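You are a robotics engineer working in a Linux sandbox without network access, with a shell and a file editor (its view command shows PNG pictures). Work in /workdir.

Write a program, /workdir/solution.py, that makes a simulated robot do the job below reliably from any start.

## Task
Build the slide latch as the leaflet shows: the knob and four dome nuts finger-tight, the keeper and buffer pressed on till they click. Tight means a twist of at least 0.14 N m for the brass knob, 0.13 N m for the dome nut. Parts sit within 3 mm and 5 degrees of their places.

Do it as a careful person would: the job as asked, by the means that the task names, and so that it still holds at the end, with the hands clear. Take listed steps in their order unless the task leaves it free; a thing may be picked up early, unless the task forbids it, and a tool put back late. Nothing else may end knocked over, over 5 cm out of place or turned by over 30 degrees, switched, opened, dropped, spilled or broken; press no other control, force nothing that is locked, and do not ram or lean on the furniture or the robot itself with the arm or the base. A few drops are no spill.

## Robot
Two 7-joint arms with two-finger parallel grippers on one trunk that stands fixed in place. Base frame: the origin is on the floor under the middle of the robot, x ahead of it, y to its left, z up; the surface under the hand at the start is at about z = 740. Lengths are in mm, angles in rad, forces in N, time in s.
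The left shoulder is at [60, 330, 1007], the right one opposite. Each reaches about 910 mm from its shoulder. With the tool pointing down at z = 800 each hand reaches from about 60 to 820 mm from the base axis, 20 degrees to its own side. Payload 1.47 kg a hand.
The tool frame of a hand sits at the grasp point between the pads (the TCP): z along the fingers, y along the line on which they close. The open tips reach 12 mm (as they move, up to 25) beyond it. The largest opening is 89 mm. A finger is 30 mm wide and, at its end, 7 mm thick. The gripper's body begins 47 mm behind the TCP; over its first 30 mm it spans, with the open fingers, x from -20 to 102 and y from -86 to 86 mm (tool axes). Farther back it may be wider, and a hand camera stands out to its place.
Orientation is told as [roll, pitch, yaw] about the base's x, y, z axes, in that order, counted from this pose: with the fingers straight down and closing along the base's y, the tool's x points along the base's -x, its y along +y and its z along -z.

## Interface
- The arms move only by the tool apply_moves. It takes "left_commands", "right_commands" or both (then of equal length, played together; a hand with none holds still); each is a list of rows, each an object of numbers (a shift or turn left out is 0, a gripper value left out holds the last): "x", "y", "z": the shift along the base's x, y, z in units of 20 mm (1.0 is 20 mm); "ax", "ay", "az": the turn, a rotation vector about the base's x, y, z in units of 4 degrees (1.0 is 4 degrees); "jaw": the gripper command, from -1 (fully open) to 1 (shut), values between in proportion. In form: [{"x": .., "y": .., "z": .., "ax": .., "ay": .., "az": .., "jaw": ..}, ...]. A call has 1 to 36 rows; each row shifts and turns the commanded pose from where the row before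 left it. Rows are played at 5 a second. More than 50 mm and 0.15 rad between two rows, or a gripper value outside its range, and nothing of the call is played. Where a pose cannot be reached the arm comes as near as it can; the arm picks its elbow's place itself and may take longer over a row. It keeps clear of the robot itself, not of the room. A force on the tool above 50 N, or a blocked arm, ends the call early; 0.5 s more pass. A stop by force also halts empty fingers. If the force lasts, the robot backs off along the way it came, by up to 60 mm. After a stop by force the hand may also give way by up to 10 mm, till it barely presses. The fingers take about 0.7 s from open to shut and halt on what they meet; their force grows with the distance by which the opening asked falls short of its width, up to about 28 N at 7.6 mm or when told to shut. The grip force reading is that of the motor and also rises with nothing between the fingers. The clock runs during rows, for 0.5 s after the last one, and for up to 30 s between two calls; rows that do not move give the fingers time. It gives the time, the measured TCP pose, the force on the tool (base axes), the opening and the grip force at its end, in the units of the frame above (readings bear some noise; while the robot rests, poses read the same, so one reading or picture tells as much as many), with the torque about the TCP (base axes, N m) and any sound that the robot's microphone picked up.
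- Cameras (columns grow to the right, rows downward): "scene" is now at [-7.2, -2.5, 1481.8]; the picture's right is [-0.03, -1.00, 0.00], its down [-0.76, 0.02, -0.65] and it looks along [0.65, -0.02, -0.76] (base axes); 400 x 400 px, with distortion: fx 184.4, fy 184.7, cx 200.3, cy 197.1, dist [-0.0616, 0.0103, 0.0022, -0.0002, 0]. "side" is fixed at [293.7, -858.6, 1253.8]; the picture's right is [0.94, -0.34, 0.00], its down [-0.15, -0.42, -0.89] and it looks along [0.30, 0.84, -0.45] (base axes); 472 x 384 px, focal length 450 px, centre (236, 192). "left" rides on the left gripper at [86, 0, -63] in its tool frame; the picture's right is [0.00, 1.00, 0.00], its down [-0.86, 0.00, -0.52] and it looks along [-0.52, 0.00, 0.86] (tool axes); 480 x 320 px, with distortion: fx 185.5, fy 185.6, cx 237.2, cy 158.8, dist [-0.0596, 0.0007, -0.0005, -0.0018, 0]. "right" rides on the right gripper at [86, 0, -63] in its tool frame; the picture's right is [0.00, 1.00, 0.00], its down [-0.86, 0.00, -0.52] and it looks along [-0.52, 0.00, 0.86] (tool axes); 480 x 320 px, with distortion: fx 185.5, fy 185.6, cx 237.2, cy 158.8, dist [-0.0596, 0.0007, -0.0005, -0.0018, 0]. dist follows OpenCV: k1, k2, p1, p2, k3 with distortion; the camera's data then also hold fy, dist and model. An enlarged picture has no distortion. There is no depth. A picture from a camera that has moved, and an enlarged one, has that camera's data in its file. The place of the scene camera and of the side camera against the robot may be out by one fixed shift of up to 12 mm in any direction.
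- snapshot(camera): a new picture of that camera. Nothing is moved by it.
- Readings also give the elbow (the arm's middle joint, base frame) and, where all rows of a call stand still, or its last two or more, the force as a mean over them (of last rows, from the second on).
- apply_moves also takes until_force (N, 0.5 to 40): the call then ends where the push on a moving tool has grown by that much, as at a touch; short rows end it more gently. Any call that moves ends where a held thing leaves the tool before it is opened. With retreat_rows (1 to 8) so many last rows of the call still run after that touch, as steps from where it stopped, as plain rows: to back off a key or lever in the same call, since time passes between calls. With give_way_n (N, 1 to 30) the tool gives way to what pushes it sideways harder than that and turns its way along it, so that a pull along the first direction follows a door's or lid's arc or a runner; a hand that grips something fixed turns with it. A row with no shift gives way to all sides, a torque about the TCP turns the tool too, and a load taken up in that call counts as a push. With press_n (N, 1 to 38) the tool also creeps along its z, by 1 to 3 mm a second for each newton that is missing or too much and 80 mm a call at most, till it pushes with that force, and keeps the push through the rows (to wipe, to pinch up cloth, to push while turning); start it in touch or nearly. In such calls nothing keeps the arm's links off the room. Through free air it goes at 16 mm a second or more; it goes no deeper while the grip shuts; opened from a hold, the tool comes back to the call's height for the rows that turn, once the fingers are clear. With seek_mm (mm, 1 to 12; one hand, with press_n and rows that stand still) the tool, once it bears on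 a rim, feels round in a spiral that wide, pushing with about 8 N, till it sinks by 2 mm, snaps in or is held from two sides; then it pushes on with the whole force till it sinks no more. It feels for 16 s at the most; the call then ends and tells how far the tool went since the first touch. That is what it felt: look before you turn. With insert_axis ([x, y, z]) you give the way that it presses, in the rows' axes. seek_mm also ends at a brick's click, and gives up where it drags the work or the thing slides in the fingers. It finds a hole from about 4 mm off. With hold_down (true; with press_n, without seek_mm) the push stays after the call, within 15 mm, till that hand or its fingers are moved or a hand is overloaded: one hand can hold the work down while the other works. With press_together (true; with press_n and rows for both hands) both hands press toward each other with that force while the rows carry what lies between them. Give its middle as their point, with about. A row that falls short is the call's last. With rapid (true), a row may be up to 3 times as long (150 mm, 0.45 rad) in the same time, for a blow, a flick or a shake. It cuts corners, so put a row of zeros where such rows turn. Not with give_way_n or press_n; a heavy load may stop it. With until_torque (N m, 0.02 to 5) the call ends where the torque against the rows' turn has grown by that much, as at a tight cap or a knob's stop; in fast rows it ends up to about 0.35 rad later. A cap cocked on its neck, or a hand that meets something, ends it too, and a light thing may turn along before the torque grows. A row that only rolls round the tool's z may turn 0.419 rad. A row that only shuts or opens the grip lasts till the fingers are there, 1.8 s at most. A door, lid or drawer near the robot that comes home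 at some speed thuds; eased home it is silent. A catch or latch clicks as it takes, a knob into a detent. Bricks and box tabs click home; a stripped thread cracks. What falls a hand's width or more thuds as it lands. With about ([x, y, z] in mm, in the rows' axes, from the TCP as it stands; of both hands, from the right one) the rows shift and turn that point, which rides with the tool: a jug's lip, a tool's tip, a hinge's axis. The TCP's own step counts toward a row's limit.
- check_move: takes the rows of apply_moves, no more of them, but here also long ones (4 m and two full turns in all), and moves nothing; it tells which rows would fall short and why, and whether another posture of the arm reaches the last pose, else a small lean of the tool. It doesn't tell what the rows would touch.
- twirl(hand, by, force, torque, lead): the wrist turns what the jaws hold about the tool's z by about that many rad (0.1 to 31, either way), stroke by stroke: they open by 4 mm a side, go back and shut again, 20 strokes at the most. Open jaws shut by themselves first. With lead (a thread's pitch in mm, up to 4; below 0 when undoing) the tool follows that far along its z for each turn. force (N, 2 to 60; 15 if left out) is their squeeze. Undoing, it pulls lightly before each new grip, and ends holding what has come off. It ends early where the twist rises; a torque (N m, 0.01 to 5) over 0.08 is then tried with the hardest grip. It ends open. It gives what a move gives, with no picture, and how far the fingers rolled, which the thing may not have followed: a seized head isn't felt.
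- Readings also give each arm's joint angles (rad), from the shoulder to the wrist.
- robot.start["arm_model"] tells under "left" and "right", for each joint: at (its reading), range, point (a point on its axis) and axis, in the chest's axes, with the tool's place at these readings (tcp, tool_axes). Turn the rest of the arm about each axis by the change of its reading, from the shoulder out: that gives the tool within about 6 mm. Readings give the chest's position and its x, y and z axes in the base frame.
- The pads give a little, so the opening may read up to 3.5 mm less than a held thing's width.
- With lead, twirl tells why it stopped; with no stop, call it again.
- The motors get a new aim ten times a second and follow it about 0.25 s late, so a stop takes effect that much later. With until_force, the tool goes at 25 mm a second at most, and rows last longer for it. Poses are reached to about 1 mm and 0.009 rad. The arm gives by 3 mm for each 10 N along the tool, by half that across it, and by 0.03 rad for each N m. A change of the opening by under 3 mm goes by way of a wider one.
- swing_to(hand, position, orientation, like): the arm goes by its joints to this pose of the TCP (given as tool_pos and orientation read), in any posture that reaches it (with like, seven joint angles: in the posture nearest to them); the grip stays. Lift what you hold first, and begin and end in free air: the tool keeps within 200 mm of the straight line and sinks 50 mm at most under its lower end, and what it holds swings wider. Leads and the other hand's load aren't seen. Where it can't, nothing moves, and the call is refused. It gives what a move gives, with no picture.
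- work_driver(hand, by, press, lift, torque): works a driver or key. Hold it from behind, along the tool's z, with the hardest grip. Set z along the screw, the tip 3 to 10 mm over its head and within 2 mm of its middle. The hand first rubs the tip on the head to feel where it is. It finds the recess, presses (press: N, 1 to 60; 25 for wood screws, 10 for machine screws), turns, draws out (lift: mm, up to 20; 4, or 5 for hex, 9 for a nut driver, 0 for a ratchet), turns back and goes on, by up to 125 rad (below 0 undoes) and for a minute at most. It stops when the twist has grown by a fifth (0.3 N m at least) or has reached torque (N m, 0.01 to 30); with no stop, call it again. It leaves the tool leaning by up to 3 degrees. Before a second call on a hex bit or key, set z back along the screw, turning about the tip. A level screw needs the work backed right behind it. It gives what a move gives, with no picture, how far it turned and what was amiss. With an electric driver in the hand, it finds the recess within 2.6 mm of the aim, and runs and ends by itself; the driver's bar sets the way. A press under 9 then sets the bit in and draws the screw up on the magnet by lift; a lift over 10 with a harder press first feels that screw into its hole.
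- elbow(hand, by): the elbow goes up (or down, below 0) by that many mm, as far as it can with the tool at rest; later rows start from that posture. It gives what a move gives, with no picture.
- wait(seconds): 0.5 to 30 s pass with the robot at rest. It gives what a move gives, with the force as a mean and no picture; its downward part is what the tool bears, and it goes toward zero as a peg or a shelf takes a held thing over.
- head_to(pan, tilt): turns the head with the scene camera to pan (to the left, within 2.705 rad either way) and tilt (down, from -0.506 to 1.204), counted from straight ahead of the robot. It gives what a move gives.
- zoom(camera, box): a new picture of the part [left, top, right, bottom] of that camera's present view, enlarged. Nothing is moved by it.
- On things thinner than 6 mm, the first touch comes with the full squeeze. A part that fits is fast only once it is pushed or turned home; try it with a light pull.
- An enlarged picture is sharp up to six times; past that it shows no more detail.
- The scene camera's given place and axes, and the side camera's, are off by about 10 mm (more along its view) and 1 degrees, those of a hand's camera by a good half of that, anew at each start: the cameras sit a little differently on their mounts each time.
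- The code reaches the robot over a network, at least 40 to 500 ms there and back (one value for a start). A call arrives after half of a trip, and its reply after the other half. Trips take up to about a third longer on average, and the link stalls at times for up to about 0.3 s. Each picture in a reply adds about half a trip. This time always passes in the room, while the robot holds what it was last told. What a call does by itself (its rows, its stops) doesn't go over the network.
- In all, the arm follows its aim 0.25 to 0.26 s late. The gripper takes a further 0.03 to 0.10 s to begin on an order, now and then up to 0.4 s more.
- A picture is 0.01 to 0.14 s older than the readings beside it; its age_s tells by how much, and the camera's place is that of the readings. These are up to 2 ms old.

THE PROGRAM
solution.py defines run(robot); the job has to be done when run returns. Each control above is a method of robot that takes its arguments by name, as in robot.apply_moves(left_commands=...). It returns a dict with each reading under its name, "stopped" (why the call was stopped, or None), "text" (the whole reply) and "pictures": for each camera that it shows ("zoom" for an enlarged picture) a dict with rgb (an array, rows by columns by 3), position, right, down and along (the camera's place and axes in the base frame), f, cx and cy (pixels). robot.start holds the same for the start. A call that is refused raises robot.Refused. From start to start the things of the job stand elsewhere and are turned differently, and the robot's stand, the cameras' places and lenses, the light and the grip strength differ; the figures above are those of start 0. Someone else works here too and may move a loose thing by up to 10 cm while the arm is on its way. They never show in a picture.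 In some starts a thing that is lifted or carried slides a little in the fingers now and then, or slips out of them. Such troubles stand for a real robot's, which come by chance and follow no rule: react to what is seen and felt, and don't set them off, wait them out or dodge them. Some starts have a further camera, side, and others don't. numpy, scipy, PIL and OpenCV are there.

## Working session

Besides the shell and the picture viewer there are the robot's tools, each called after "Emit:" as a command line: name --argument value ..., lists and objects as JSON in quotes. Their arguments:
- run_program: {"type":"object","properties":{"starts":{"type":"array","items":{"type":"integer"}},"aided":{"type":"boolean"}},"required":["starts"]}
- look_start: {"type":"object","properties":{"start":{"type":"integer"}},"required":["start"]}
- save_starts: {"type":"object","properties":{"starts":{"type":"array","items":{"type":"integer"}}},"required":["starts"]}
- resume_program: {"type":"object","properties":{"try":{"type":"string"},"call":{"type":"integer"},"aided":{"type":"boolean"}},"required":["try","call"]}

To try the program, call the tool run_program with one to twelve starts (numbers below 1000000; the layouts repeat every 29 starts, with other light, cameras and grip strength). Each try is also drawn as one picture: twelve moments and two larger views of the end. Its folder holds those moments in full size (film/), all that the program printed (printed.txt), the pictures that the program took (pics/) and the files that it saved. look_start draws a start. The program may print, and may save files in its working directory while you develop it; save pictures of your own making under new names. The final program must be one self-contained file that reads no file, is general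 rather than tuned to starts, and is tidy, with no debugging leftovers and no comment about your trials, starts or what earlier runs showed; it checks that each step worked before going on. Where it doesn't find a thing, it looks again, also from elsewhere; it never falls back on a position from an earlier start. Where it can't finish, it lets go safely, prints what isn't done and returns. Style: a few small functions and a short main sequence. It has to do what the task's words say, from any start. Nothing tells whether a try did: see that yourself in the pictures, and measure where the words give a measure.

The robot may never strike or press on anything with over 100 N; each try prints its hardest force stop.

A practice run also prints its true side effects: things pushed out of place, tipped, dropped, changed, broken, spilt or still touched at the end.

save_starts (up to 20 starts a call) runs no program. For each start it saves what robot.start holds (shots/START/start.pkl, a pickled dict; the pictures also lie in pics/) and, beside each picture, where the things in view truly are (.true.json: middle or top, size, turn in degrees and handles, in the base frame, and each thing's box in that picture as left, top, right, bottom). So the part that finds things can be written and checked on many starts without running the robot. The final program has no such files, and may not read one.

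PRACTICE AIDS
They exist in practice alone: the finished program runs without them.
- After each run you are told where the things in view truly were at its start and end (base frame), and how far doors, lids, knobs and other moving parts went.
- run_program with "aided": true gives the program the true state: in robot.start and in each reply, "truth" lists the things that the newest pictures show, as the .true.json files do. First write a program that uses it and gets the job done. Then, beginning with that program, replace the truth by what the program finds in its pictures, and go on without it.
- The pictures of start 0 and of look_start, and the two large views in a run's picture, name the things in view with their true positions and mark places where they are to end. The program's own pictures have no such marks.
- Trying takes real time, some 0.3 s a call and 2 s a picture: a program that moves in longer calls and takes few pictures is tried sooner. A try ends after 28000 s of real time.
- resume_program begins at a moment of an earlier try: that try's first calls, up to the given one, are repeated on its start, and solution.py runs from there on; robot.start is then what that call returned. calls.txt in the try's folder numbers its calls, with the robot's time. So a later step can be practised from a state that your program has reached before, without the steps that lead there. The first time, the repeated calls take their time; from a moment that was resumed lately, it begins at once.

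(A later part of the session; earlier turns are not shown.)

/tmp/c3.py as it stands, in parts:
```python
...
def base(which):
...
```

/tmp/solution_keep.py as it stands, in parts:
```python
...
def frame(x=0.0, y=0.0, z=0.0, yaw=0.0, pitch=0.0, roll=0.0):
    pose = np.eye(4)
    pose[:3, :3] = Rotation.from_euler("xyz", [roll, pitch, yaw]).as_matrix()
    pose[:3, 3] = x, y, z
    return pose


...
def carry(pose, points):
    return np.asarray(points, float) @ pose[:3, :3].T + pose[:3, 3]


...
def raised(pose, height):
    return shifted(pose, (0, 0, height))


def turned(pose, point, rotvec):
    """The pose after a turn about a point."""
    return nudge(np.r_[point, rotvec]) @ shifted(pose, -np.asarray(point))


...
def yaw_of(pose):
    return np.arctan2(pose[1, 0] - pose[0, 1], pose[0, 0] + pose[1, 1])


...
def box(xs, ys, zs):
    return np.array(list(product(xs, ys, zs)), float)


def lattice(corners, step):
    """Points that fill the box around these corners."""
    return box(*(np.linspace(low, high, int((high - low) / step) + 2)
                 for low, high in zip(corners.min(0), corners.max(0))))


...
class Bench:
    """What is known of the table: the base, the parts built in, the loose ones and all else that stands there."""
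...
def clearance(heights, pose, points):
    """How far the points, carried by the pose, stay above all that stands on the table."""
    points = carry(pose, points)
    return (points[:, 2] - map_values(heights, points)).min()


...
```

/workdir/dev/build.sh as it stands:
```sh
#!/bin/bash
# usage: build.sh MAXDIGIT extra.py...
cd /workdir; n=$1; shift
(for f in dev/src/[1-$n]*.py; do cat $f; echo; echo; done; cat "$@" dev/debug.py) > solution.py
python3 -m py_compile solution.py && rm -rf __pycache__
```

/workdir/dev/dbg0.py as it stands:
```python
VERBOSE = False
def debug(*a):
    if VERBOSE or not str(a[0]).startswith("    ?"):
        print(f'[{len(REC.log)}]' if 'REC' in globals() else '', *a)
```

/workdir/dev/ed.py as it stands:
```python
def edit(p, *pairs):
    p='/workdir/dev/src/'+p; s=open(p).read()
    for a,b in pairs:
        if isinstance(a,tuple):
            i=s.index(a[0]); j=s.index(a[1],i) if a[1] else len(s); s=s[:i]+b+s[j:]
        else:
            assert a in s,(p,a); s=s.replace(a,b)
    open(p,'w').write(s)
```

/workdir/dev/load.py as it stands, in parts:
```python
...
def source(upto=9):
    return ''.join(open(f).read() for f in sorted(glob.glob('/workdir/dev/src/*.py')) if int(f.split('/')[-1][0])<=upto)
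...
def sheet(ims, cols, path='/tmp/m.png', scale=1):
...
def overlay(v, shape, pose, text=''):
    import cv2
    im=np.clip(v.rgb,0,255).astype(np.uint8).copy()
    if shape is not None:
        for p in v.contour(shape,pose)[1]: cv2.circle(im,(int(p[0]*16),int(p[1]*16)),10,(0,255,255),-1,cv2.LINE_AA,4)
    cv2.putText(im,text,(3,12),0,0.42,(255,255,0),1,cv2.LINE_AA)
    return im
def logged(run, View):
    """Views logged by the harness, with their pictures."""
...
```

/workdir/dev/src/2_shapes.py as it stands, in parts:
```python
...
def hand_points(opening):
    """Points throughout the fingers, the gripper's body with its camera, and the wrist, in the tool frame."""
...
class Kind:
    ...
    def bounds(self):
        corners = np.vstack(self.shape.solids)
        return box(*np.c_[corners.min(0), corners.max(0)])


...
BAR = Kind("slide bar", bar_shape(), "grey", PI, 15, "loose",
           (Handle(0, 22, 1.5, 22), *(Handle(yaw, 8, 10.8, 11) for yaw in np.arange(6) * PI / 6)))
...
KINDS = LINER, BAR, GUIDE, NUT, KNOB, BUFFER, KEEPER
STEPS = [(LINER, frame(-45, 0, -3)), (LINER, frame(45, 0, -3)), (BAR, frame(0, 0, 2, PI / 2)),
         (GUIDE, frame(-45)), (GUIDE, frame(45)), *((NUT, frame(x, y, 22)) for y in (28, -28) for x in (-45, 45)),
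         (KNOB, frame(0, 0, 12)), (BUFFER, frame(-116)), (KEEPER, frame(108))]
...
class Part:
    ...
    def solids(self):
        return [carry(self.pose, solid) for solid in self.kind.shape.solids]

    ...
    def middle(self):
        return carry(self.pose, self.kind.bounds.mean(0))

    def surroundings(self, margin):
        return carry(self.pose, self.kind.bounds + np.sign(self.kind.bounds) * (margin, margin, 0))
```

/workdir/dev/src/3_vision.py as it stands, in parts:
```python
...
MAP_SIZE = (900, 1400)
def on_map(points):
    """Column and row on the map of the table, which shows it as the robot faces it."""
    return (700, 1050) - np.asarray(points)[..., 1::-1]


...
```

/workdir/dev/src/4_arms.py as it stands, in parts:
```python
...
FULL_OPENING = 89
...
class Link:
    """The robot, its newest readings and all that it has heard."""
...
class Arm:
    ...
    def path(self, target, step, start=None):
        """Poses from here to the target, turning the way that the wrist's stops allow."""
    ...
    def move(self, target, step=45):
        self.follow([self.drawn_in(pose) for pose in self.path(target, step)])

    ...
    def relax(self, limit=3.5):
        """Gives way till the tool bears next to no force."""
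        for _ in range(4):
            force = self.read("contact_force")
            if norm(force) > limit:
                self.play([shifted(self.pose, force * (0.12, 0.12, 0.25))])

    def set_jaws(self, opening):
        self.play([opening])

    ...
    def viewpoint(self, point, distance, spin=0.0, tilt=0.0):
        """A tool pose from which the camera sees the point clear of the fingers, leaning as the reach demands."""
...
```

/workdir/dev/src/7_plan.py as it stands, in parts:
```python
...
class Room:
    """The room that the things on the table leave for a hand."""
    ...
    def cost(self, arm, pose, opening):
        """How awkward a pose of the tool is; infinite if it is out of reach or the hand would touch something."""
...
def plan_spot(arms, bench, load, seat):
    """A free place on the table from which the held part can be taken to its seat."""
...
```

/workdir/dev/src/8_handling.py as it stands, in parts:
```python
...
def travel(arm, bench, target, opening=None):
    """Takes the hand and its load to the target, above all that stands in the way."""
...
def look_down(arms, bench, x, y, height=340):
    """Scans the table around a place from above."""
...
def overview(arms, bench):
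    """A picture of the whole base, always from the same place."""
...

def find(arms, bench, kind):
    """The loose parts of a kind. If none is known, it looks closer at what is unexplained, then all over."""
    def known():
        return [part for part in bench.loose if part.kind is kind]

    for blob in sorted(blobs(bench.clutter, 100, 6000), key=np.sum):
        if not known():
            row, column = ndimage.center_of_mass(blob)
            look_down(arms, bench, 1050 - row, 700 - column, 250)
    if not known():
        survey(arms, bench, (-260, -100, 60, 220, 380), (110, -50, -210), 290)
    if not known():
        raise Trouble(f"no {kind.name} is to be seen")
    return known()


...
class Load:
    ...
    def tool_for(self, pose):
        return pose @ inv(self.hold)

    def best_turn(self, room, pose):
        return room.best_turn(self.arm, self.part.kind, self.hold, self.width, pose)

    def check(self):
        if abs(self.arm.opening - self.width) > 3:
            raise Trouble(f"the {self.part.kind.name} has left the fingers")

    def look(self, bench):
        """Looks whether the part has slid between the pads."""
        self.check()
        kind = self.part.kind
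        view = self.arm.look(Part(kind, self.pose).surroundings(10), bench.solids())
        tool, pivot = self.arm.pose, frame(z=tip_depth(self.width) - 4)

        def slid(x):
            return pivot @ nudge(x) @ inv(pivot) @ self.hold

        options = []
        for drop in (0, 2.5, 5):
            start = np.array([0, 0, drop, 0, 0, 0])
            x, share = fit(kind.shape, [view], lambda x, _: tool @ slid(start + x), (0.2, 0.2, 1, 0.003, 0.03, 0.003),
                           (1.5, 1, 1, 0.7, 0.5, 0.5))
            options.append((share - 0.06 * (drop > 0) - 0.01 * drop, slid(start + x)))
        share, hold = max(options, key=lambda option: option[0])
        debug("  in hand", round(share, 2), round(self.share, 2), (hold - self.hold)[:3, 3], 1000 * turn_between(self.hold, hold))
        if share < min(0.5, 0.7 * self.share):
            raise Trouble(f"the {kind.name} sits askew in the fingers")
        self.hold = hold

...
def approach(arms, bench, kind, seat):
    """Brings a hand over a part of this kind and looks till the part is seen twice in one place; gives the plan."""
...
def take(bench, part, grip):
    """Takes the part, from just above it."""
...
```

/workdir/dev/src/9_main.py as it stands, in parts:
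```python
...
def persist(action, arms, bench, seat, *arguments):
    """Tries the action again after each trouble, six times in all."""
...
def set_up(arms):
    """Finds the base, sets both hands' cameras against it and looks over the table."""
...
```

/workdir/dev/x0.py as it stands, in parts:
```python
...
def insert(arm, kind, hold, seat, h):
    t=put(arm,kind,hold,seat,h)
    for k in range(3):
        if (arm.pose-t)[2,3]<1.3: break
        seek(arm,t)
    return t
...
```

View /tmp/m.png

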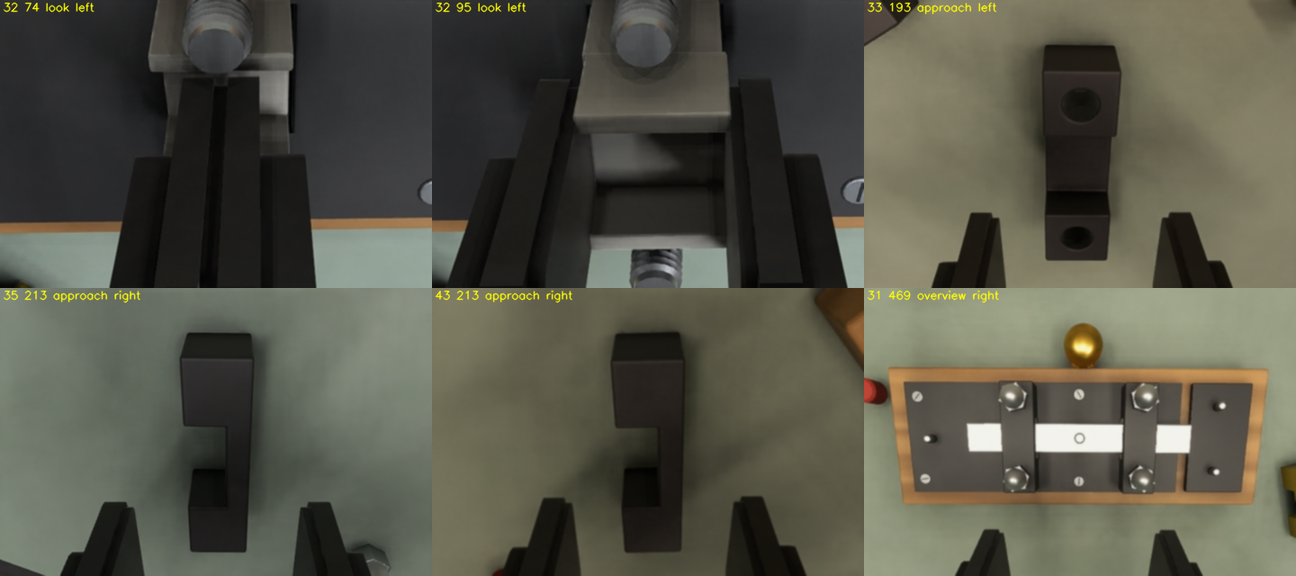

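```bash
cd /workdir; cat > /tmp/e.py <<'EOF'
import sys; sys.path.insert(0,'/workdir/dev')
from ed import edit
edit('8_handling.py',
('''        self.check()
        kind = self.part.kind
        view = self.arm.look(Part(kind, self.pose).surroundings(10), bench.solids())
''','''        kind = self.part.kind
        view = self.arm.look(Part(kind, self.pose).surroundings(10), bench.solids())
        self.check()
'''),
("def find(arms, bench, kind):",'''def look_around(arms, bench, part):
    """Close views of a part's place from three sides."""
    point, size = part.middle, np.ptp(part.kind.bounds, axis=0).max()
    arm, heights = min(arms, key=lambda arm: abs(point[1] - arm.shoulder[1])), Room(bench).wide
    around = point + box(*[(-0.5 * size - 18, 0.5 * size + 18)] * 2, (0,))
    views = []
    for spin in (-1.7, 0, 1.7):
        poses = (arm.viewpoint(point, distance + size / 3, spin, -0.1) for distance in (150, 190, 240, 300))
        pose = next((pose for pose in poses if clearance(heights, pose, hand_points(FULL_OPENING)) > 20), None)
        if pose is not None:
            travel(arm, bench, pose, FULL_OPENING)
            views.append(arm.look(around, bench.solids(part)))
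    return views


def find(arms, bench, kind):'''))
EOF
python3 /tmp/e.py
cat > dev/e8.py <<'EOF'
NAMES={'liner':'nylon liner','slide bar':'slide bar','guide':'bolt guide','dome nut':'dome nut','knob':'brass knob','buffer':'rubber buffer','keeper':'brass keeper'}
EXTRA=[]
_heights=Bench.heights
def _h(self, without=None):
    h=_heights(self,without)
    for c,r,z in EXTRA:
        m=np.zeros(MAP_SIZE,np.uint8); cv2.circle(m,tuple(int(v) for v in on_map(c)),int(r),1,-1); h=np.maximum(h,m*np.float32(z))
    return h
Bench.heights=_h
def truth(): 
    return next(r for n,_,r in REC.log[::-1] if n=='zoom').get('truth',[])
def run(robot):
    import pickle
    arms = Link(robot).arms
    seed=int(abs(robot.start['left_tool_pos'][0]*977+robot.start['right_tool_pos'][1]*131)); rng=np.random.default_rng(seed)
    bench = set_up(arms); k=int(rng.choice([0,1,2,2,3,3,4,5,5,6,7])); events=[]
    print('k',k)
    for kind, seat in STEPS[:k]:
        seat = bench.base @ seat
        part = persist(place, arms, bench, seat, kind, seat)
        if kind.joint == "thread": part.pose=raised(part.pose,7)
    todo=[s for s in STEPS[k:]]
    for kind,seat in todo:
      try:
        seat=bench.base@seat
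        overview(arms,bench); n0=len(REC.log); before=truth()
        plan=approach(arms,bench,kind,seat); load=take(bench,plan.part,plan.grip); arm=load.arm
        on_base=rng.random()<0.6 and sum(e['on_base'] for e in events)<5
        if on_base:
            at_seat=rng.random()<0.3
            target=raised(seat,kind.entry+8) if at_seat else bench.base@frame(rng.uniform(-130,130),rng.uniform(-45,45),47+22*(k>5)+rng.uniform(0,8),rng.uniform(-3,3))
            target=load.best_turn(Room(bench),target)[1]; tool=load.tool_for(target)
            while clearance(Room(bench).tight,tool,np.vstack([hand_points(round(load.width+14)),carry(load.hold,lattice(kind.bounds,6))]))<3 and not (at_seat and not EXTRA): tool=raised(tool,3)
        else:
            target=raised(plan_spot(arms,bench,load,seat),30+rng.uniform(0,20)); tool=load.tool_for(target)
            if kind is not BAR:
                for s in rng.permutation([0.9,0.8,-0.45]):
                    t=turned(tool,target[:3,3],s*tool[:3,1])
                    if Room(bench).cost(arm,t,load.width+14)<9: tool=t; break
        travel(arm,bench,tool); where=load.pose[:3,3]
        arm.set_jaws(load.width+14); arm.load=None
        arm.move(raised(arm.pose,50))
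        overview(arms,bench); n1=len(REC.log); T=truth()
        n2=None
        if not on_base or not any(t['name']==NAMES[kind.name] and t['centre'][2]>770 and all(norm(np.subtract(t['centre'],b['centre']))>4 for b in before) for t in T):
            look_down(arms,bench,where[0],where[1],300); n2=len(REC.log); T=truth()
        T=[t for t in T if t['name']==NAMES[kind.name] and all(norm(np.subtract(t['centre'],b['centre']))>4 for b in before)]
        if not T: print('lost',kind.name); continue
        t=min(T,key=lambda t:norm(t['centre']-where)); c=np.array(t['centre'])
        bench.loose=[p for p in bench.loose if norm(p.middle[:2]-c[:2])>15]
        part=Part(kind,frame(*c+np.r_[rng.uniform(-5,5,2),-kind.bounds[:,2].mean()]))
        EXTRA.append((c,np.ptp(kind.bounds,axis=0).max()*(0.5 if kind is not BAR else 0.25),t['foot_top_z'][1]))
        n3=len(REC.log); look_around(arms,bench,part)
        events.append(dict(kind=kind.name,on_base=c[2]>770,n=(n0,n1,n2,n3,len(REC.log)),truth=t,guess=part.pose,base=bench.base,built=[(p.kind.name,p.pose) for p in bench.built]))
        print('EVENT',kind.name,t['centre'],t['tilt'])
        pickle.dump(events,open('events.pkl','wb'))
      except Trouble as e:
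        print('trouble',e)
        for arm in arms:
            arm.relax(); arm.set_jaws(min(89,arm.opening+10)); arm.load=None
    print('\n'*0+'.'*1200)
def debug(*a): pass
EOF
dev/build.sh 9 dev/dbg0.py dev/e8.py
```

```text
(no output)
```

Emit:
run_program --starts '[58,59,60,63,65,66,67,68,69,70]' --aided true

```text
start 58: the program ran to its end; ended at 843 s after 495 calls; force stops 0; side effects: none; picture: runs/027_start58/film.png
truly, at the start (base frame, mm): nylon liner middle [495.0, -68.0, 748.0], turned -167.0 degrees; bolt guide middle [716.0, 259.0, 751.0], turned -80.0 degrees; nylon liner middle [610.0, 223.0, 748.0], turned -26.0 degrees; bolt guide middle [467.0, 253.0, 751.0], turned -43.0 degrees; slide bar middle [531.0, 64.0, 748.0], turned -3.0 degrees; brass knob middle [578.0, -161.0, 760.0], turned 136.0 degrees; dome nut middle [737.0, -402.0, 749.0], turned -113.0 degrees; dome nut middle [532.0, -271.0, 749.0], turned 36.0 degrees; dome nut middle [454.0, -375.0, 749.0], turned -82.0 degrees; dome nut middle [767.0, -38.0, 749.0], turned -167.0 degrees; brass keeper middle [634.0, -304.0, 751.0], turned -136.0 degrees; rubber buffer middle [500.0, -149.0, 749.0], turned 167.0 degrees; cracked wheel middle [595.0, 330.0, 751.0], turned -90.0 degrees; axle nut middle [670.0, 441.0, 826.0], turned -90.0 degrees
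truly, at the end (base frame, mm): nylon liner middle [675.0, -35.0, 780.0], turned 90.0 degrees; bolt guide middle [676.0, -35.0, 786.0], turned -90.0 degrees; nylon liner middle [675.0, -125.0, 780.0], turned -90.0 degrees; bolt guide middle [675.0, -125.0, 786.0], turned -90.0 degrees; slide bar middle [675.0, -80.0, 785.0], turned 90.0 degrees; brass knob middle [508.0, -67.0, 754.0], turned -176.0 degrees; dome nut middle [639.0, -2.0, 784.0], turned -43.0 degrees; dome nut middle [507.0, 35.0, 748.0], turned 60.0 degrees; dome nut middle [471.0, -62.0, 748.0], turned -77.0 degrees; dome nut middle [588.0, -185.0, 748.0], turned -41.0 degrees; brass keeper middle [563.0, -39.0, 751.0], turned 1.0 degrees; rubber buffer middle [529.0, 17.0, 749.0], turned -146.0 degrees; combination spanner middle [510.0, 495.0, 757.0], turned -90.0 degrees; spanner rest middle [510.0, 495.0, 747.0], turned -90.0 degrees; leaflet middle [933.0, -84.0, 873.0], turned -96.0 degrees; axle nut middle [670.0, 505.0, 826.0], turned -90.0 degrees
k 5
Trouble: the left hand did not get where it should (stopped in row 9 (left hand): the held thing left the tool; the commanded pose is now the measured one).
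EVENT dome nut [471.0, -62.0, 748.0] 90
EVENT dome nut [507.0, 35.0, 748.0] 90
EVENT dome nut [639.0, -2.0, 784.0] 0
EVENT dome nut [588.0, -185.0, 748.0] 90
EVENT knob [508.0, -67.0, 754.0] 86
EVENT buffer [529.0, 17.0, 749.0] 180
EVENT keeper [563.0, -39.0, 751.0] 0
................................................................................................................................................................................................................................................................................................................................................................................................................................................................................................................................................................................................................................................................................................................................................................................................................................................................................................................................................................................................................................................................................................................................................................................................................................................
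calls 495 pictures 110 real s 966

start 59: the program ran to its end; ended at 851 s after 488 calls; force stops 1, the hardest at 50 N; side effects: none; picture: runs/027_start59/film.png
truly, at the start (base frame, mm): nylon liner middle [601.0, -123.0, 748.0], turned 74.0 degrees; bolt guide middle [770.0, 158.0, 751.0], turned -180.0 degrees; nylon liner middle [694.0, 179.0, 748.0], turned -161.0 degrees; bolt guide middle [467.0, 164.0, 751.0], turned 172.0 degrees; slide bar middle [561.0, 37.0, 748.0], turned 41.0 degrees; brass knob middle [464.0, -324.0, 760.0], turned -23.0 degrees; dome nut middle [566.0, -293.0, 749.0], turned 80.0 degrees; dome nut middle [771.0, -137.0, 749.0], turned -28.0 degrees; dome nut middle [527.0, -95.0, 749.0], turned -97.0 degrees; dome nut middle [566.0, -198.0, 749.0], turned 157.0 degrees; brass keeper middle [756.0, -347.0, 751.0], turned 109.0 degrees; rubber buffer middle [613.0, 250.0, 749.0], turned 4.0 degrees; cracked wheel middle [595.0, 330.0, 751.0], turned -90.0 degrees
truly, at the end (base frame, mm): nylon liner middle [676.0, -125.0, 780.0], turned -90.0 degrees; bolt guide middle [764.0, 152.0, 751.0], turned 172.0 degrees; nylon liner middle [676.0, -35.0, 780.0], turned -90.0 degrees; bolt guide middle [588.0, 18.0, 767.0], turned -109.0 degrees; slide bar middle [676.0, -80.0, 785.0], turned 90.0 degrees; brass knob middle [614.0, -281.0, 754.0], turned -53.0 degrees; dome nut middle [470.0, -97.0, 748.0], turned 89.0 degrees; dome nut middle [771.0, -137.0, 749.0], turned -28.0 degrees; dome nut middle [477.0, -119.0, 748.0], turned 77.0 degrees; dome nut middle [628.0, -5.0, 782.0], turned 147.0 degrees; brass keeper middle [673.0, -192.0, 793.0], turned 80.0 degrees; rubber buffer middle [599.0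, -106.0, 749.0], turned -58.0 degrees; combination spanner middle [510.0, 495.0, 757.0], turned -90.0 degrees; spanner rest middle [510.0, 495.0, 747.0], turned -90.0 degrees; leaflet middle [955.0, -108.0, 873.0], turned -88.0 degrees; axle nut middle [670.0, 505.0, 826.0], turned -90.0 degrees
k 2
Trouble: the liner cannot be put down as it is held.
EVENT slide bar [676.0, -79.0, 785.0] 0
EVENT guide [588.0, 18.0, 767.0] 156
trouble the left hand did not get where it should (stopped in row 7 (left hand): the held thing left the tool; the commanded pose is now the measured one)
EVENT dome nut [521.0, -35.0, 749.0] 0
EVENT dome nut [628.0, -5.0, 782.0] 122
EVENT dome nut [477.0, -114.0, 748.0] 114
EVENT dome nut [470.0, -97.0, 748.0] 90
EVENT knob [614.0, -281.0, 754.0] 86
EVENT buffer [599.0, -106.0, 749.0] 0
EVENT keeper [673.0, -192.0, 793.0] 8
................................................................................................................................................................................................................................................................................................................................................................................................................................................................................................................................................................................................................................................................................................................................................................................................................................................................................................................................................................................................................................................................................................................................................................................................................................................
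calls 488 pictures 118 real s 921

start 60: the program ran to its end; ended at 1040 s after 474 calls; force stops 0; side effects: none; picture: runs/027_start60/film.png
truly, at the start (base frame, mm): nylon liner middle [498.0, -185.0, 748.0], turned -69.0 degrees; bolt guide middle [598.0, 157.0, 751.0], turned 73.0 degrees; nylon liner middle [492.0, 84.0, 748.0], turned 67.0 degrees; bolt guide middle [729.0, 297.0, 751.0], turned -17.0 degrees; slide bar middle [480.0, 232.0, 748.0], turned 99.0 degrees; brass knob middle [746.0, -33.0, 760.0], turned -78.0 degrees; dome nut middle [522.0, -294.0, 749.0], turned 81.0 degrees; dome nut middle [579.0, -131.0, 749.0], turned -59.0 degrees; dome nut middle [714.0, -315.0, 749.0], turned -118.0 degrees; dome nut middle [584.0, 18.0, 749.0], turned 110.0 degrees; brass keeper middle [621.0, -243.0, 751.0], turned 105.0 degrees; rubber buffer middle [715.0, 149.0, 749.0], turned -90.0 degrees
truly, at the end (base frame, mm): nylon liner middle [531.0, -20.0, 748.0], turned -92.0 degrees; bolt guide middle [650.0, -85.0, 787.0], turned 40.0 degrees; nylon liner middle [679.0, 15.0, 782.0], turned 92.0 degrees; bolt guide middle [729.0, 297.0, 751.0], turned -17.0 degrees; slide bar middle [679.0, -23.0, 786.0], turned -88.0 degrees; brass knob middle [571.0, 0.0, 754.0], turned 113.0 degrees; dome nut middle [521.0, 9.0, 748.0], turned 113.0 degrees; dome nut middle [481.0, -19.0, 748.0], turned -80.0 degrees; dome nut middle [568.0, -108.0, 748.0], turned -46.0 degrees; dome nut middle [700.0, 234.0, 749.0], turned 122.0 degrees; brass keeper middle [660.0, -7.0, 805.0], turned 135.0 degrees; rubber buffer middle [606.0, -14.0, 749.0], turned -175.0 degrees; combination spanner middle [510.0, 545.0, 757.0],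 turned -90.0 degrees; leaflet middle [937.0, -69.0, 873.0], turned -79.0 degrees; spanner rest middle [510.0, 545.0, 747.0], turned -90.0 degrees; cracked wheel middle [595.0, 380.0, 751.0], turned -90.0 degrees
k 1
EVENT liner [538.0, -14.0, 748.0] 0
EVENT slide bar [678.0, -24.0, 786.0] 7
trouble there is no room to set the guide down
EVENT guide [650.0, -84.0, 787.0] 90
EVENT dome nut [700.0, 234.0, 749.0] 0
EVENT dome nut [578.0, 12.0, 748.0] 90
EVENT dome nut [481.0, -19.0, 748.0] 110
EVENT dome nut [642.0, -61.0, 808.0] 0
EVENT knob [571.0, 0.0, 754.0] 86
EVENT buffer [606.0, -14.0, 749.0] 180
EVENT keeper [660.0, -7.0, 805.0] 36
................................................................................................................................................................................................................................................................................................................................................................................................................................................................................................................................................................................................................................................................................................................................................................................................................................................................................................................................................................................................................................................................................................................................................................................................................................................
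calls 474 pictures 113 real s 1113

start 63: the program ran to its end; ended at 789 s after 432 calls; force stops 1, the hardest at 50 N; side effects: none; picture: runs/027_start63/film.png
truly, at the start (base frame, mm): nylon liner middle [665.0, 147.0, 748.0], turned 18.0 degrees; bolt guide middle [359.0, 270.0, 751.0], turned 65.0 degrees; nylon liner middle [489.0, 216.0, 748.0], turned -114.0 degrees; bolt guide middle [685.0, 255.0, 751.0], turned -150.0 degrees; slide bar middle [486.0, -62.0, 748.0], turned 84.0 degrees; brass knob middle [417.0, -217.0, 760.0], turned 34.0 degrees; dome nut middle [617.0, -251.0, 749.0], turned 19.0 degrees; dome nut middle [382.0, -325.0, 749.0], turned -96.0 degrees; dome nut middle [368.0, -277.0, 749.0], turned 123.0 degrees; dome nut middle [681.0, -160.0, 749.0], turned 137.0 degrees; brass keeper middle [357.0, -59.0, 751.0], turned 63.0 degrees; rubber buffer middle [711.0, 27.0, 749.0], turned 177.0 degrees; cracked wheel middle [495.0, 380.0, 751.0], turned -90.0 degrees; axle nut middle [570.0, 491.0, 826.0], turned -90.0 degrees; leaflet middle [845.0, -18.0, 873.0], turned -93.0 degrees; cheek plate middle [570.0, 523.0, 818.0], turned -90.0 degrees
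truly, at the end (base frame, mm): nylon liner middle [575.0, -75.0, 780.0], turned 90.0 degrees; bolt guide middle [479.0, -53.0, 751.0], turned -142.0 degrees; nylon liner middle [575.0, 15.0, 780.0], turned -89.0 degrees; bolt guide middle [450.0, 0.0, 752.0], turned 76.0 degrees; slide bar middle [575.0, -29.0, 785.0], turned 90.0 degrees; brass knob middle [575.0, -29.0, 813.0], turned 68.0 degrees; dome nut middle [584.0, -75.0, 797.0], turned 11.0 degrees; dome nut middle [336.0, -10.0, 748.0], turned 38.0 degrees; dome nut middle [579.0, -127.0, 784.0], turned 127.0 degrees; dome nut middle [401.0, 10.0, 748.0], turned -81.0 degrees; brass keeper middle [359.0, -60.0, 751.0], turned 62.0 degrees; rubber buffer middle [647.0, 8.0, 750.0], turned 89.0 degrees; combination spanner middle [410.0, 545.0, 757.0], turned -90.0 degrees; spanner rest middle [410.0, 545.0, 747.0], turned -90.0 degrees; axle nut middle [570.0, 491.0, 826.0], turned -90.0 degrees; cheek plate middle [570.0, 523.0, 818.0], turned -90.0 degrees
k 3
EVENT guide [450.0, 0.0, 752.0] 90
EVENT guide [479.0, -53.0, 751.0] 180
EVENT dome nut [336.0, -10.0, 748.0] 101
EVENT dome nut [579.0, -127.0, 784.0] 0
EVENT dome nut [585.0, -75.0, 797.0] 6
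EVENT dome nut [401.0, 10.0, 748.0] 103
EVENT knob [575.0, -29.0, 813.0] 0
trouble the right hand did not get where it should (stopped in row 13 (right hand): the force on the tool passed its limit at 50 N (the readings are from after the stop); the commanded pose is now the measured one)
trouble the right hand did not get where it should (stopped in row 7 (right hand): the held thing left the tool; the commanded pose is now the measured one)
................................................................................................................................................................................................................................................................................................................................................................................................................................................................................................................................................................................................................................................................................................................................................................................................................................................................................................................................................................................................................................................................................................................................................................................................................................................
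calls 432 pictures 100 real s 892

start 65: the program ran to its end; ended at 839 s after 516 calls; force stops 0; side effects: none; picture: runs/027_start65/film.png
truly, at the start (base frame, mm): nylon liner middle [832.0, 167.0, 748.0], turned -57.0 degrees; bolt guide middle [724.0, 111.0, 751.0], turned 57.0 degrees; nylon liner middle [641.0, 16.0, 748.0], turned -76.0 degrees; bolt guide middle [615.0, 93.0, 751.0], turned 152.0 degrees; slide bar middle [814.0, -107.0, 748.0], turned 103.0 degrees; brass knob middle [641.0, -146.0, 760.0], turned 44.0 degrees; dome nut middle [594.0, -339.0, 749.0], turned -156.0 degrees; dome nut middle [598.0, -67.0, 749.0], turned -158.0 degrees; dome nut middle [526.0, -180.0, 749.0], turned -43.0 degrees; dome nut middle [551.0, -92.0, 749.0], turned -98.0 degrees; brass keeper middle [747.0, -336.0, 751.0], turned 112.0 degrees; rubber buffer middle [562.0, -247.0, 749.0], turned 86.0 degrees; cracked wheel middle [645.0, 280.0, 751.0], turned -90.0 degrees; combination spanner middle [560.0, 445.0, 757.0], turned -90.0 degrees; spanner rest middle [560.0, 445.0, 747.0], turned -90.0 degrees; axle nut middle [720.0, 391.0, 826.0], turned -90.0 degrees
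truly, at the end (base frame, mm): nylon liner middle [725.0, -175.0, 780.0], turned -90.0 degrees; bolt guide middle [724.0, -175.0, 786.0], turned 90.0 degrees; nylon liner middle [726.0, -85.0, 780.0], turned -90.0 degrees; bolt guide middle [725.0, -85.0, 786.0], turned 90.0 degrees; slide bar middle [725.0, -129.0, 785.0], turned 90.0 degrees; brass knob middle [611.0, -100.0, 754.0], turned 81.0 degrees; dome nut middle [648.0, -168.0, 748.0], turned 115.0 degrees; dome nut middle [598.0, -67.0, 749.0], turned -158.0 degrees; dome nut middle [753.0, -85.0, 813.0], turned -25.0 degrees; dome nut middle [522.0, -60.0, 749.0], turned -104.0 degrees; brass keeper middle [717.0, -220.0, 797.0], turned 97.0 degrees; rubber buffer middle [742.0, -13.0, 785.0], turned 89.0 degrees; leaflet middle [992.0, -127.0, 873.0], turned -84.0 degrees; combination spanner middle [560.0, 445.0, 757.0], turned -90.0 degrees; spanner rest middle [560.0, 445.0, 747.0], turned -90.0 degrees; scrap tray middle [570.0, 670.0, 754.0], turned -90.0 degrees
k 6
Trouble: the fingers missed the liner.
Trouble: the liner is not where it was.
Trouble: the fingers missed the slide bar.
EVENT dome nut [455.0, -96.0, 749.0] 0
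EVENT dome nut [522.0, -60.0, 749.0] 0
EVENT dome nut [648.0, -168.0, 748.0] 90
EVENT knob [611.0, -100.0, 754.0] 86
EVENT buffer [742.0, -13.0, 785.0] 90
EVENT keeper [717.0, -220.0, 797.0] 3
................................................................................................................................................................................................................................................................................................................................................................................................................................................................................................................................................................................................................................................................................................................................................................................................................................................................................................................................................................................................................................................................................................................................................................................................................................................
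calls 516 pictures 119 real s 958

start 66: the program ran to its end; ended at 817 s after 421 calls; force stops 0; side effects: none; picture: runs/027_start66/film.png
truly, at the start (base frame, mm): nylon liner middle [514.0, 166.0, 748.0], turned 0.0 degrees; bolt guide middle [680.0, -159.0, 751.0], turned -20.0 degrees; nylon liner middle [362.0, 234.0, 748.0], turned -174.0 degrees; bolt guide middle [676.0, 172.0, 751.0], turned 101.0 degrees; slide bar middle [491.0, -16.0, 748.0], turned 68.0 degrees; brass knob middle [602.0, -310.0, 760.0], turned -109.0 degrees; dome nut middle [398.0, -141.0, 749.0], turned 148.0 degrees; dome nut middle [380.0, -296.0, 749.0], turned 91.0 degrees; dome nut middle [336.0, 28.0, 749.0], turned -163.0 degrees; dome nut middle [444.0, -203.0, 749.0], turned -81.0 degrees; brass keeper middle [516.0, -334.0, 751.0], turned -7.0 degrees; rubber buffer middle [349.0, -51.0, 749.0], turned -109.0 degrees; cracked wheel middle [495.0, 280.0, 751.0], turned -90.0 degrees; axle nut middle [570.0, 391.0, 826.0], turned -90.0 degrees; cheek plate middle [570.0, 423.0, 818.0], turned -90.0 degrees; axle nut middle [570.0, 455.0, 826.0], turned -90.0 degrees
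truly, at the end (base frame, mm): nylon liner middle [612.0, -22.0, 783.0], turned -69.0 degrees; bolt guide middle [679.0, -158.0, 751.0], turned -20.0 degrees; nylon liner middle [575.0, -85.0, 780.0], turned -91.0 degrees; bolt guide middle [675.0, 172.0, 751.0], turned 101.0 degrees; slide bar middle [574.0, -130.0, 784.0], turned 89.0 degrees; brass knob middle [429.0, -94.0, 754.0], turned 163.0 degrees; dome nut middle [501.0, -218.0, 748.0], turned -154.0 degrees; dome nut middle [506.0, -35.0, 748.0], turned -88.0 degrees; dome nut middle [387.0, -48.0, 748.0], turned 148.0 degrees; dome nut middle [603.0, -85.0, 813.0], turned -49.0 degrees; brass keeper middle [454.0, -168.0, 751.0], turned 30.0 degrees; rubber buffer middle [567.0, -181.0, 794.0], turned -175.0 degrees; combination spanner middle [410.0, 445.0, 757.0], turned -90.0 degrees; spanner rest middle [410.0, 445.0, 747.0], turned -90.0 degrees; axle nut middle [570.0, 455.0, 826.0], turned -90.0 degrees; cheek plate middle [570.0, 423.0, 818.0], turned -90.0 degrees
k 1
EVENT liner [611.0, -23.0, 783.0] 0
EVENT slide bar [574.0, -130.0, 784.0] 1
trouble there is no room to set the guide down
trouble there is no room to set the guide down
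EVENT dome nut [603.0, -85.0, 813.0] 0
EVENT dome nut [506.0, -35.0, 748.0] 102
trouble the right hand did not get where it should (stopped in row 10 (right hand): the held thing left the tool; the commanded pose is now the measured one)
trouble the right hand did not get where it should (stopped in row 11 (right hand): the held thing left the tool; the commanded pose is now the measured one)
EVENT knob [429.0, -94.0, 754.0] 86
EVENT buffer [567.0, -181.0, 794.0] 1
EVENT keeper [454.0, -168.0, 751.0] 0
................................................................................................................................................................................................................................................................................................................................................................................................................................................................................................................................................................................................................................................................................................................................................................................................................................................................................................................................................................................................................................................................................................................................................................................................................................................
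calls 421 pictures 98 real s 973

start 67: the program ran to its end; ended at 723 s after 419 calls; force stops 0; side effects: none; picture: runs/027_start67/film.png
truly, at the start (base frame, mm): nylon liner middle [753.0, 88.0, 748.0], turned -51.0 degrees; bolt guide middle [545.0, 281.0, 751.0], turned 22.0 degrees; nylon liner middle [458.0, -5.0, 748.0], turned -59.0 degrees; bolt guide middle [764.0, 273.0, 751.0], turned -46.0 degrees; slide bar middle [551.0, 108.0, 748.0], turned 127.0 degrees; brass knob middle [865.0, -217.0, 760.0], turned 124.0 degrees; dome nut middle [431.0, -154.0, 749.0], turned -29.0 degrees; dome nut middle [649.0, -270.0, 749.0], turned -146.0 degrees; dome nut middle [458.0, -326.0, 749.0], turned 156.0 degrees; dome nut middle [759.0, -183.0, 749.0], turned 137.0 degrees; brass keeper middle [587.0, -48.0, 751.0], turned -24.0 degrees; rubber buffer middle [514.0, -80.0, 749.0], turned 24.0 degrees; cracked wheel middle [595.0, 380.0, 751.0], turned -90.0 degrees
truly, at the end (base frame, mm): nylon liner middle [675.0, -75.0, 780.0], turned -91.0 degrees; bolt guide middle [679.0, -26.0, 787.0], turned -106.0 degrees; nylon liner middle [675.0, 15.0, 780.0], turned -90.0 degrees; bolt guide middle [548.0, -114.0, 752.0], turned -71.0 degrees; slide bar middle [521.0, -13.0, 748.0], turned -136.0 degrees; brass knob middle [674.0, -29.0, 819.0], turned 127.0 degrees; dome nut middle [703.0, 15.0, 813.0], turned 9.0 degrees; dome nut middle [657.0, -127.0, 784.0], turned -128.0 degrees; dome nut middle [651.0, -33.0, 808.0], turned -165.0 degrees; dome nut middle [410.0, 20.0, 748.0], turned 9.0 degrees; brass keeper middle [587.0, -48.0, 751.0], turned -24.0 degrees; rubber buffer middle [509.0, -79.0, 749.0], turned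 13.0 degrees; combination spanner middle [510.0, 545.0, 757.0], turned -90.0 degrees; spanner rest middle [510.0, 545.0, 747.0], turned -90.0 degrees; leaflet middle [925.0, 53.0, 873.0], turned -90.0 degrees; cracked wheel middle [595.0, 380.0, 751.0], turned -90.0 degrees
k 2
EVENT slide bar [521.0, -13.0, 748.0] 0
EVENT guide [679.0, -26.0, 787.0] 90
EVENT guide [548.0, -114.0, 752.0] 90
EVENT dome nut [703.0, 15.0, 813.0] 0
EVENT dome nut [652.0, -32.0, 808.0] 0
trouble the right hand did not get where it should (stopped in row 13 (right hand): the held thing left the tool; the commanded pose is now the measured one)
EVENT dome nut [410.0, 20.0, 748.0] 101
EVENT knob [674.0, -29.0, 819.0] 0
Traceback (most recent call last):
  File "solution.py", line 1579, in run
    _run(rec)
    ~~~~^^^^^
  File "solution.py", line 1495, in run
    plan=approach(arms,bench,kind,seat); load=take(bench,plan.part,plan.grip); arm=load.arm
  File "solution.py", line 1166, in approach
    part, arm = plan.part, plan.grip.arm
                           ^^^^^^^^^^^^^
AttributeError: 'NoneType' object has no attribute 'arm'
calls 419 pictures 95 real s 799

start 68: the program ran to its end; ended at 904 s after 446 calls; force stops 0; side effects: none; picture: runs/027_start68/film.png
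truly, at the start (base frame, mm): nylon liner middle [666.0, -36.0, 748.0], turned -107.0 degrees; bolt guide middle [425.0, 180.0, 751.0], turned 80.0 degrees; nylon liner middle [587.0, 251.0, 748.0], turned -153.0 degrees; bolt guide middle [531.0, 170.0, 751.0], turned -27.0 degrees; slide bar middle [449.0, -9.0, 748.0], turned 41.0 degrees; brass knob middle [334.0, -192.0, 760.0], turned 73.0 degrees; dome nut middle [408.0, -196.0, 749.0], turned 142.0 degrees; dome nut middle [454.0, -175.0, 749.0], turned -159.0 degrees; dome nut middle [639.0, -364.0, 749.0], turned -12.0 degrees; dome nut middle [679.0, -326.0, 749.0], turned -169.0 degrees; brass keeper middle [466.0, -283.0, 751.0], turned -63.0 degrees; rubber buffer middle [693.0, 41.0, 749.0], turned 151.0 degrees; cracked wheel middle [495.0, 330.0, 751.0], turned -90.0 degrees; axle nut middle [570.0, 441.0, 826.0], turned -90.0 degrees; cheek plate middle [570.0, 473.0, 818.0], turned -90.0 degrees
truly, at the end (base frame, mm): nylon liner middle [575.0, -125.0, 780.0], turned 90.0 degrees; bolt guide middle [513.0, -100.0, 776.0], turned -34.0 degrees; nylon liner middle [575.0, -35.0, 780.0], turned -90.0 degrees; bolt guide middle [576.0, -35.0, 786.0], turned -90.0 degrees; slide bar middle [575.0, -80.0, 785.0], turned 91.0 degrees; brass knob middle [575.0, -80.0, 813.0], turned 72.0 degrees; dome nut middle [588.0, 195.0, 748.0], turned 117.0 degrees; dome nut middle [444.0, -64.0, 748.0], turned 155.0 degrees; dome nut middle [461.0, -44.0, 748.0], turned -11.0 degrees; dome nut middle [678.0, -326.0, 749.0], turned -170.0 degrees; brass keeper middle [478.0, -203.0, 751.0], turned -171.0 degrees; rubber buffer middle [386.0, 42.0, 749.0], turned 139.0 degrees; combination spanner middle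 [410.0, 495.0, 757.0], turned -90.0 degrees; spanner rest middle [410.0, 495.0, 747.0], turned -90.0 degrees; axle nut middle [570.0, 505.0, 826.0], turned -90.0 degrees; axle nut middle [570.0, 441.0, 826.0], turned -90.0 degrees
k 4
EVENT guide [513.0, -100.0, 776.0] 90
EVENT dome nut [588.0, 195.0, 748.0] 105
EVENT dome nut [447.0, -56.0, 748.0] 90
EVENT dome nut [461.0, -44.0, 748.0] 102
trouble there is no room to set the dome nut down
EVENT knob [575.0, -80.0, 813.0] 0
EVENT buffer [386.0, 42.0, 749.0] 0
EVENT keeper [478.0, -203.0, 751.0] 180
................................................................................................................................................................................................................................................................................................................................................................................................................................................................................................................................................................................................................................................................................................................................................................................................................................................................................................................................................................................................................................................................................................................................................................................................................................................
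calls 446 pictures 103 real s 1385

start 69: the program ran to its end; ended at 857 s after 495 calls; force stops 0; side effects: none; picture: runs/027_start69/film.png
truly, at the start (base frame, mm): nylon liner middle [410.0, -128.0, 748.0], turned -90.0 degrees; bolt guide middle [600.0, 315.0, 751.0], turned -123.0 degrees; nylon liner middle [412.0, 132.0, 748.0], turned -20.0 degrees; bolt guide middle [424.0, 334.0, 751.0], turned -160.0 degrees; slide bar middle [460.0, 24.0, 748.0], turned 161.0 degrees; brass knob middle [484.0, -238.0, 760.0], turned 72.0 degrees; dome nut middle [545.0, -50.0, 749.0], turned -104.0 degrees; dome nut middle [524.0, -134.0, 749.0], turned -174.0 degrees; dome nut middle [610.0, -154.0, 749.0], turned 95.0 degrees; dome nut middle [585.0, -309.0, 749.0], turned 74.0 degrees; brass keeper middle [698.0, -189.0, 751.0], turned 143.0 degrees; rubber buffer middle [497.0, 191.0, 749.0], turned 70.0 degrees; cracked wheel middle [545.0, 430.0, 751.0], turned -90.0 degrees
truly, at the end (base frame, mm): 
k 0
EVENT liner [625.0, 60.0, 782.0] 10
EVENT liner [501.0, -29.0, 748.0] 0
EVENT slide bar [651.0, -64.0, 777.0] 180
EVENT guide [442.0, 38.0, 751.0] 180
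EVENT guide [516.0, 45.0, 751.0] 0
EVENT dome nut [443.0, -39.0, 748.0] 90
EVENT dome nut [510.0, -89.0, 748.0] 90
trouble the dome nut is not where it was
EVENT dome nut [622.0, -21.0, 780.0] 90
trouble the right hand did not get where it should (stopped in row 11 (right hand): the held thing left the tool; the commanded pose is now the measured one)
EVENT buffer [472.0, -27.0, 752.0] 119
lost keeper
................................................................................................................................................................................................................................................................................................................................................................................................................................................................................................................................................................................................................................................................................................................................................................................................................................................................................................................................................................................................................................................................................................................................................................................................................................................
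calls 495 pictures 111 real s 902

start 70: the program ran to its end; ended at 264 s after 158 calls; force stops 0; side effects: sl bar is still touched; picture: runs/027_start70/film.png
truly, at the start (base frame, mm): nylon liner middle [757.0, 377.0, 748.0], turned -78.0 degrees; bolt guide middle [413.0, 290.0, 751.0], turned 118.0 degrees; nylon liner middle [661.0, 228.0, 748.0], turned 34.0 degrees; bolt guide middle [563.0, 232.0, 751.0], turned 109.0 degrees; slide bar middle [536.0, -67.0, 748.0], turned 74.0 degrees; brass knob middle [463.0, -220.0, 760.0], turned 118.0 degrees; dome nut middle [668.0, -221.0, 749.0], turned -135.0 degrees; dome nut middle [399.0, 75.0, 749.0], turned 108.0 degrees; dome nut middle [411.0, -197.0, 749.0], turned -67.0 degrees; dome nut middle [663.0, -157.0, 749.0], turned 108.0 degrees; brass keeper middle [599.0, -224.0, 751.0], turned -124.0 degrees; rubber buffer middle [479.0, 73.0, 749.0], turned -132.0 degrees; cracked wheel middle [545.0, 430.0, 751.0], turned -90.0 degrees; axle nut middle [620.0, 541.0, 826.0], turned -90.0 degrees; cheek plate middle [620.0, 573.0, 818.0], turned -90.0 degrees; axle nut middle [620.0, 605.0, 826.0], turned -90.0 degrees
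truly, at the end (base frame, mm): nylon liner middle [625.0, -26.0, 780.0], turned -90.0 degrees; bolt guide middle [413.0, 290.0, 751.0], turned 118.0 degrees; nylon liner middle [625.0, 65.0, 780.0], turned 88.0 degrees; bolt guide middle [563.0, 232.0, 751.0], turned 109.0 degrees; slide bar middle [555.0, -77.0, 748.0], turned 94.0 degrees; brass knob middle [463.0, -220.0, 760.0], turned 118.0 degrees; dome nut middle [668.0, -221.0, 749.0], turned -135.0 degrees; dome nut middle [399.0, 75.0, 749.0], turned 108.0 degrees; dome nut middle [411.0, -197.0, 749.0], turned -67.0 degrees; dome nut middle [663.0, -157.0, 749.0], turned 108.0 degrees; brass keeper middle [599.0, -224.0, 751.0], turned -124.0 degrees; rubber buffer middle [479.0, 73.0, 749.0], turned -132.0 degrees; combination spanner middle [460.0, 595.0, 757.0], turned -90.0 degrees; spanner rest middle [460.0, 595.0, 747.0], turned -90.0 degrees; cracked wheel middle [545.0, 430.0, 751.0], turned -90.0 degrees; axle nut middle [620.0, 541.0, 826.0], turned -90.0 degrees
k 4
Trouble: the right hand did not get where it should (stopped in row 10 (right hand): the held thing left the tool; the commanded pose is now the measured one).
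Trouble: something is in the fingers' way.
Trouble: something is in the fingers' way.
Trouble: something is in the fingers' way.
Traceback (most recent call last):
  File "solution.py", line 1579, in run
    _run(rec)
    ~~~~^^^^^
  File "solution.py", line 1488, in run
    part = persist(place, arms, bench, seat, kind, seat)
  File "solution.py", line 1416, in persist
    raise Trouble("giving up")
<run_path>.Trouble: giving up
calls 158 pictures 40 real s 300
```

```bash
cd /workdir; python3 - <<'EOF'
import sys; sys.path.insert(0,'/workdir/dev')
from load import *
exec(source(9))
K={k.name:k for k in KINDS}
ims=[]
s,log=pickle.load(open('runs/027_start70/log.pkl','rb'))
V=logged('027_start70',View)
for v in V[-9:]:
    m=v.meta; t=[t for t in log[m['n']-1][2].get('truth',[]) if t['name']=='slide bar']
    print(m['n'],m['who'],m['side'],None if m['pose'] is None else (m['pose'][:3,3],np.degrees(yaw_of(m['pose'])).round(1)),[(x['centre'],x['yaw'],x['tilt'],x['foot_top_z']) for x in t])
for v in (V[-9],V[-8],V[-7]):
    m=v.meta; ims.append(overlay(v,K[m['kind']].shape if m['kind'] else None,m['pose'],f"{m['n']} {m['who']} {m['side']}"))
sheet(ims,3,scale=0.9)
EOF
```

```text
128 look_down right None [([554.0, -78.0, 748.0], 94.0, 180, [740.0, 757.0])]
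131 approach right (array([553.87, -80.88, 740.  ]), np.float64(-175.7)) [([554.0, -78.0, 748.0], 94.0, 180, [740.0, 757.0])]
134 approach right (array([551.38, -81.84, 740.  ]), np.float64(-175.4)) [([554.0, -78.0, 748.0], 94.0, 180, [740.0, 757.0])]
139 look_down right None []
142 approach right (array([554.83, -76.01, 740.  ]), np.float64(-175.5)) []
145 approach right (array([550.34, -74.13, 740.  ]), np.float64(-175.8)) []
151 look_down right None [([555.0, -77.0, 748.0], 94.0, 180, [740.0, 756.0])]
154 approach right (array([555.25, -75.98, 740.  ]), np.float64(-175.8)) [([555.0, -77.0, 748.0], 94.0, 180, [740.0, 756.0])]
157 approach right (array([551.46, -81.76, 740.  ]), np.float64(-175.9)) [([555.0, -77.0, 748.0], 94.0, 180, [740.0, 756.0])]
```

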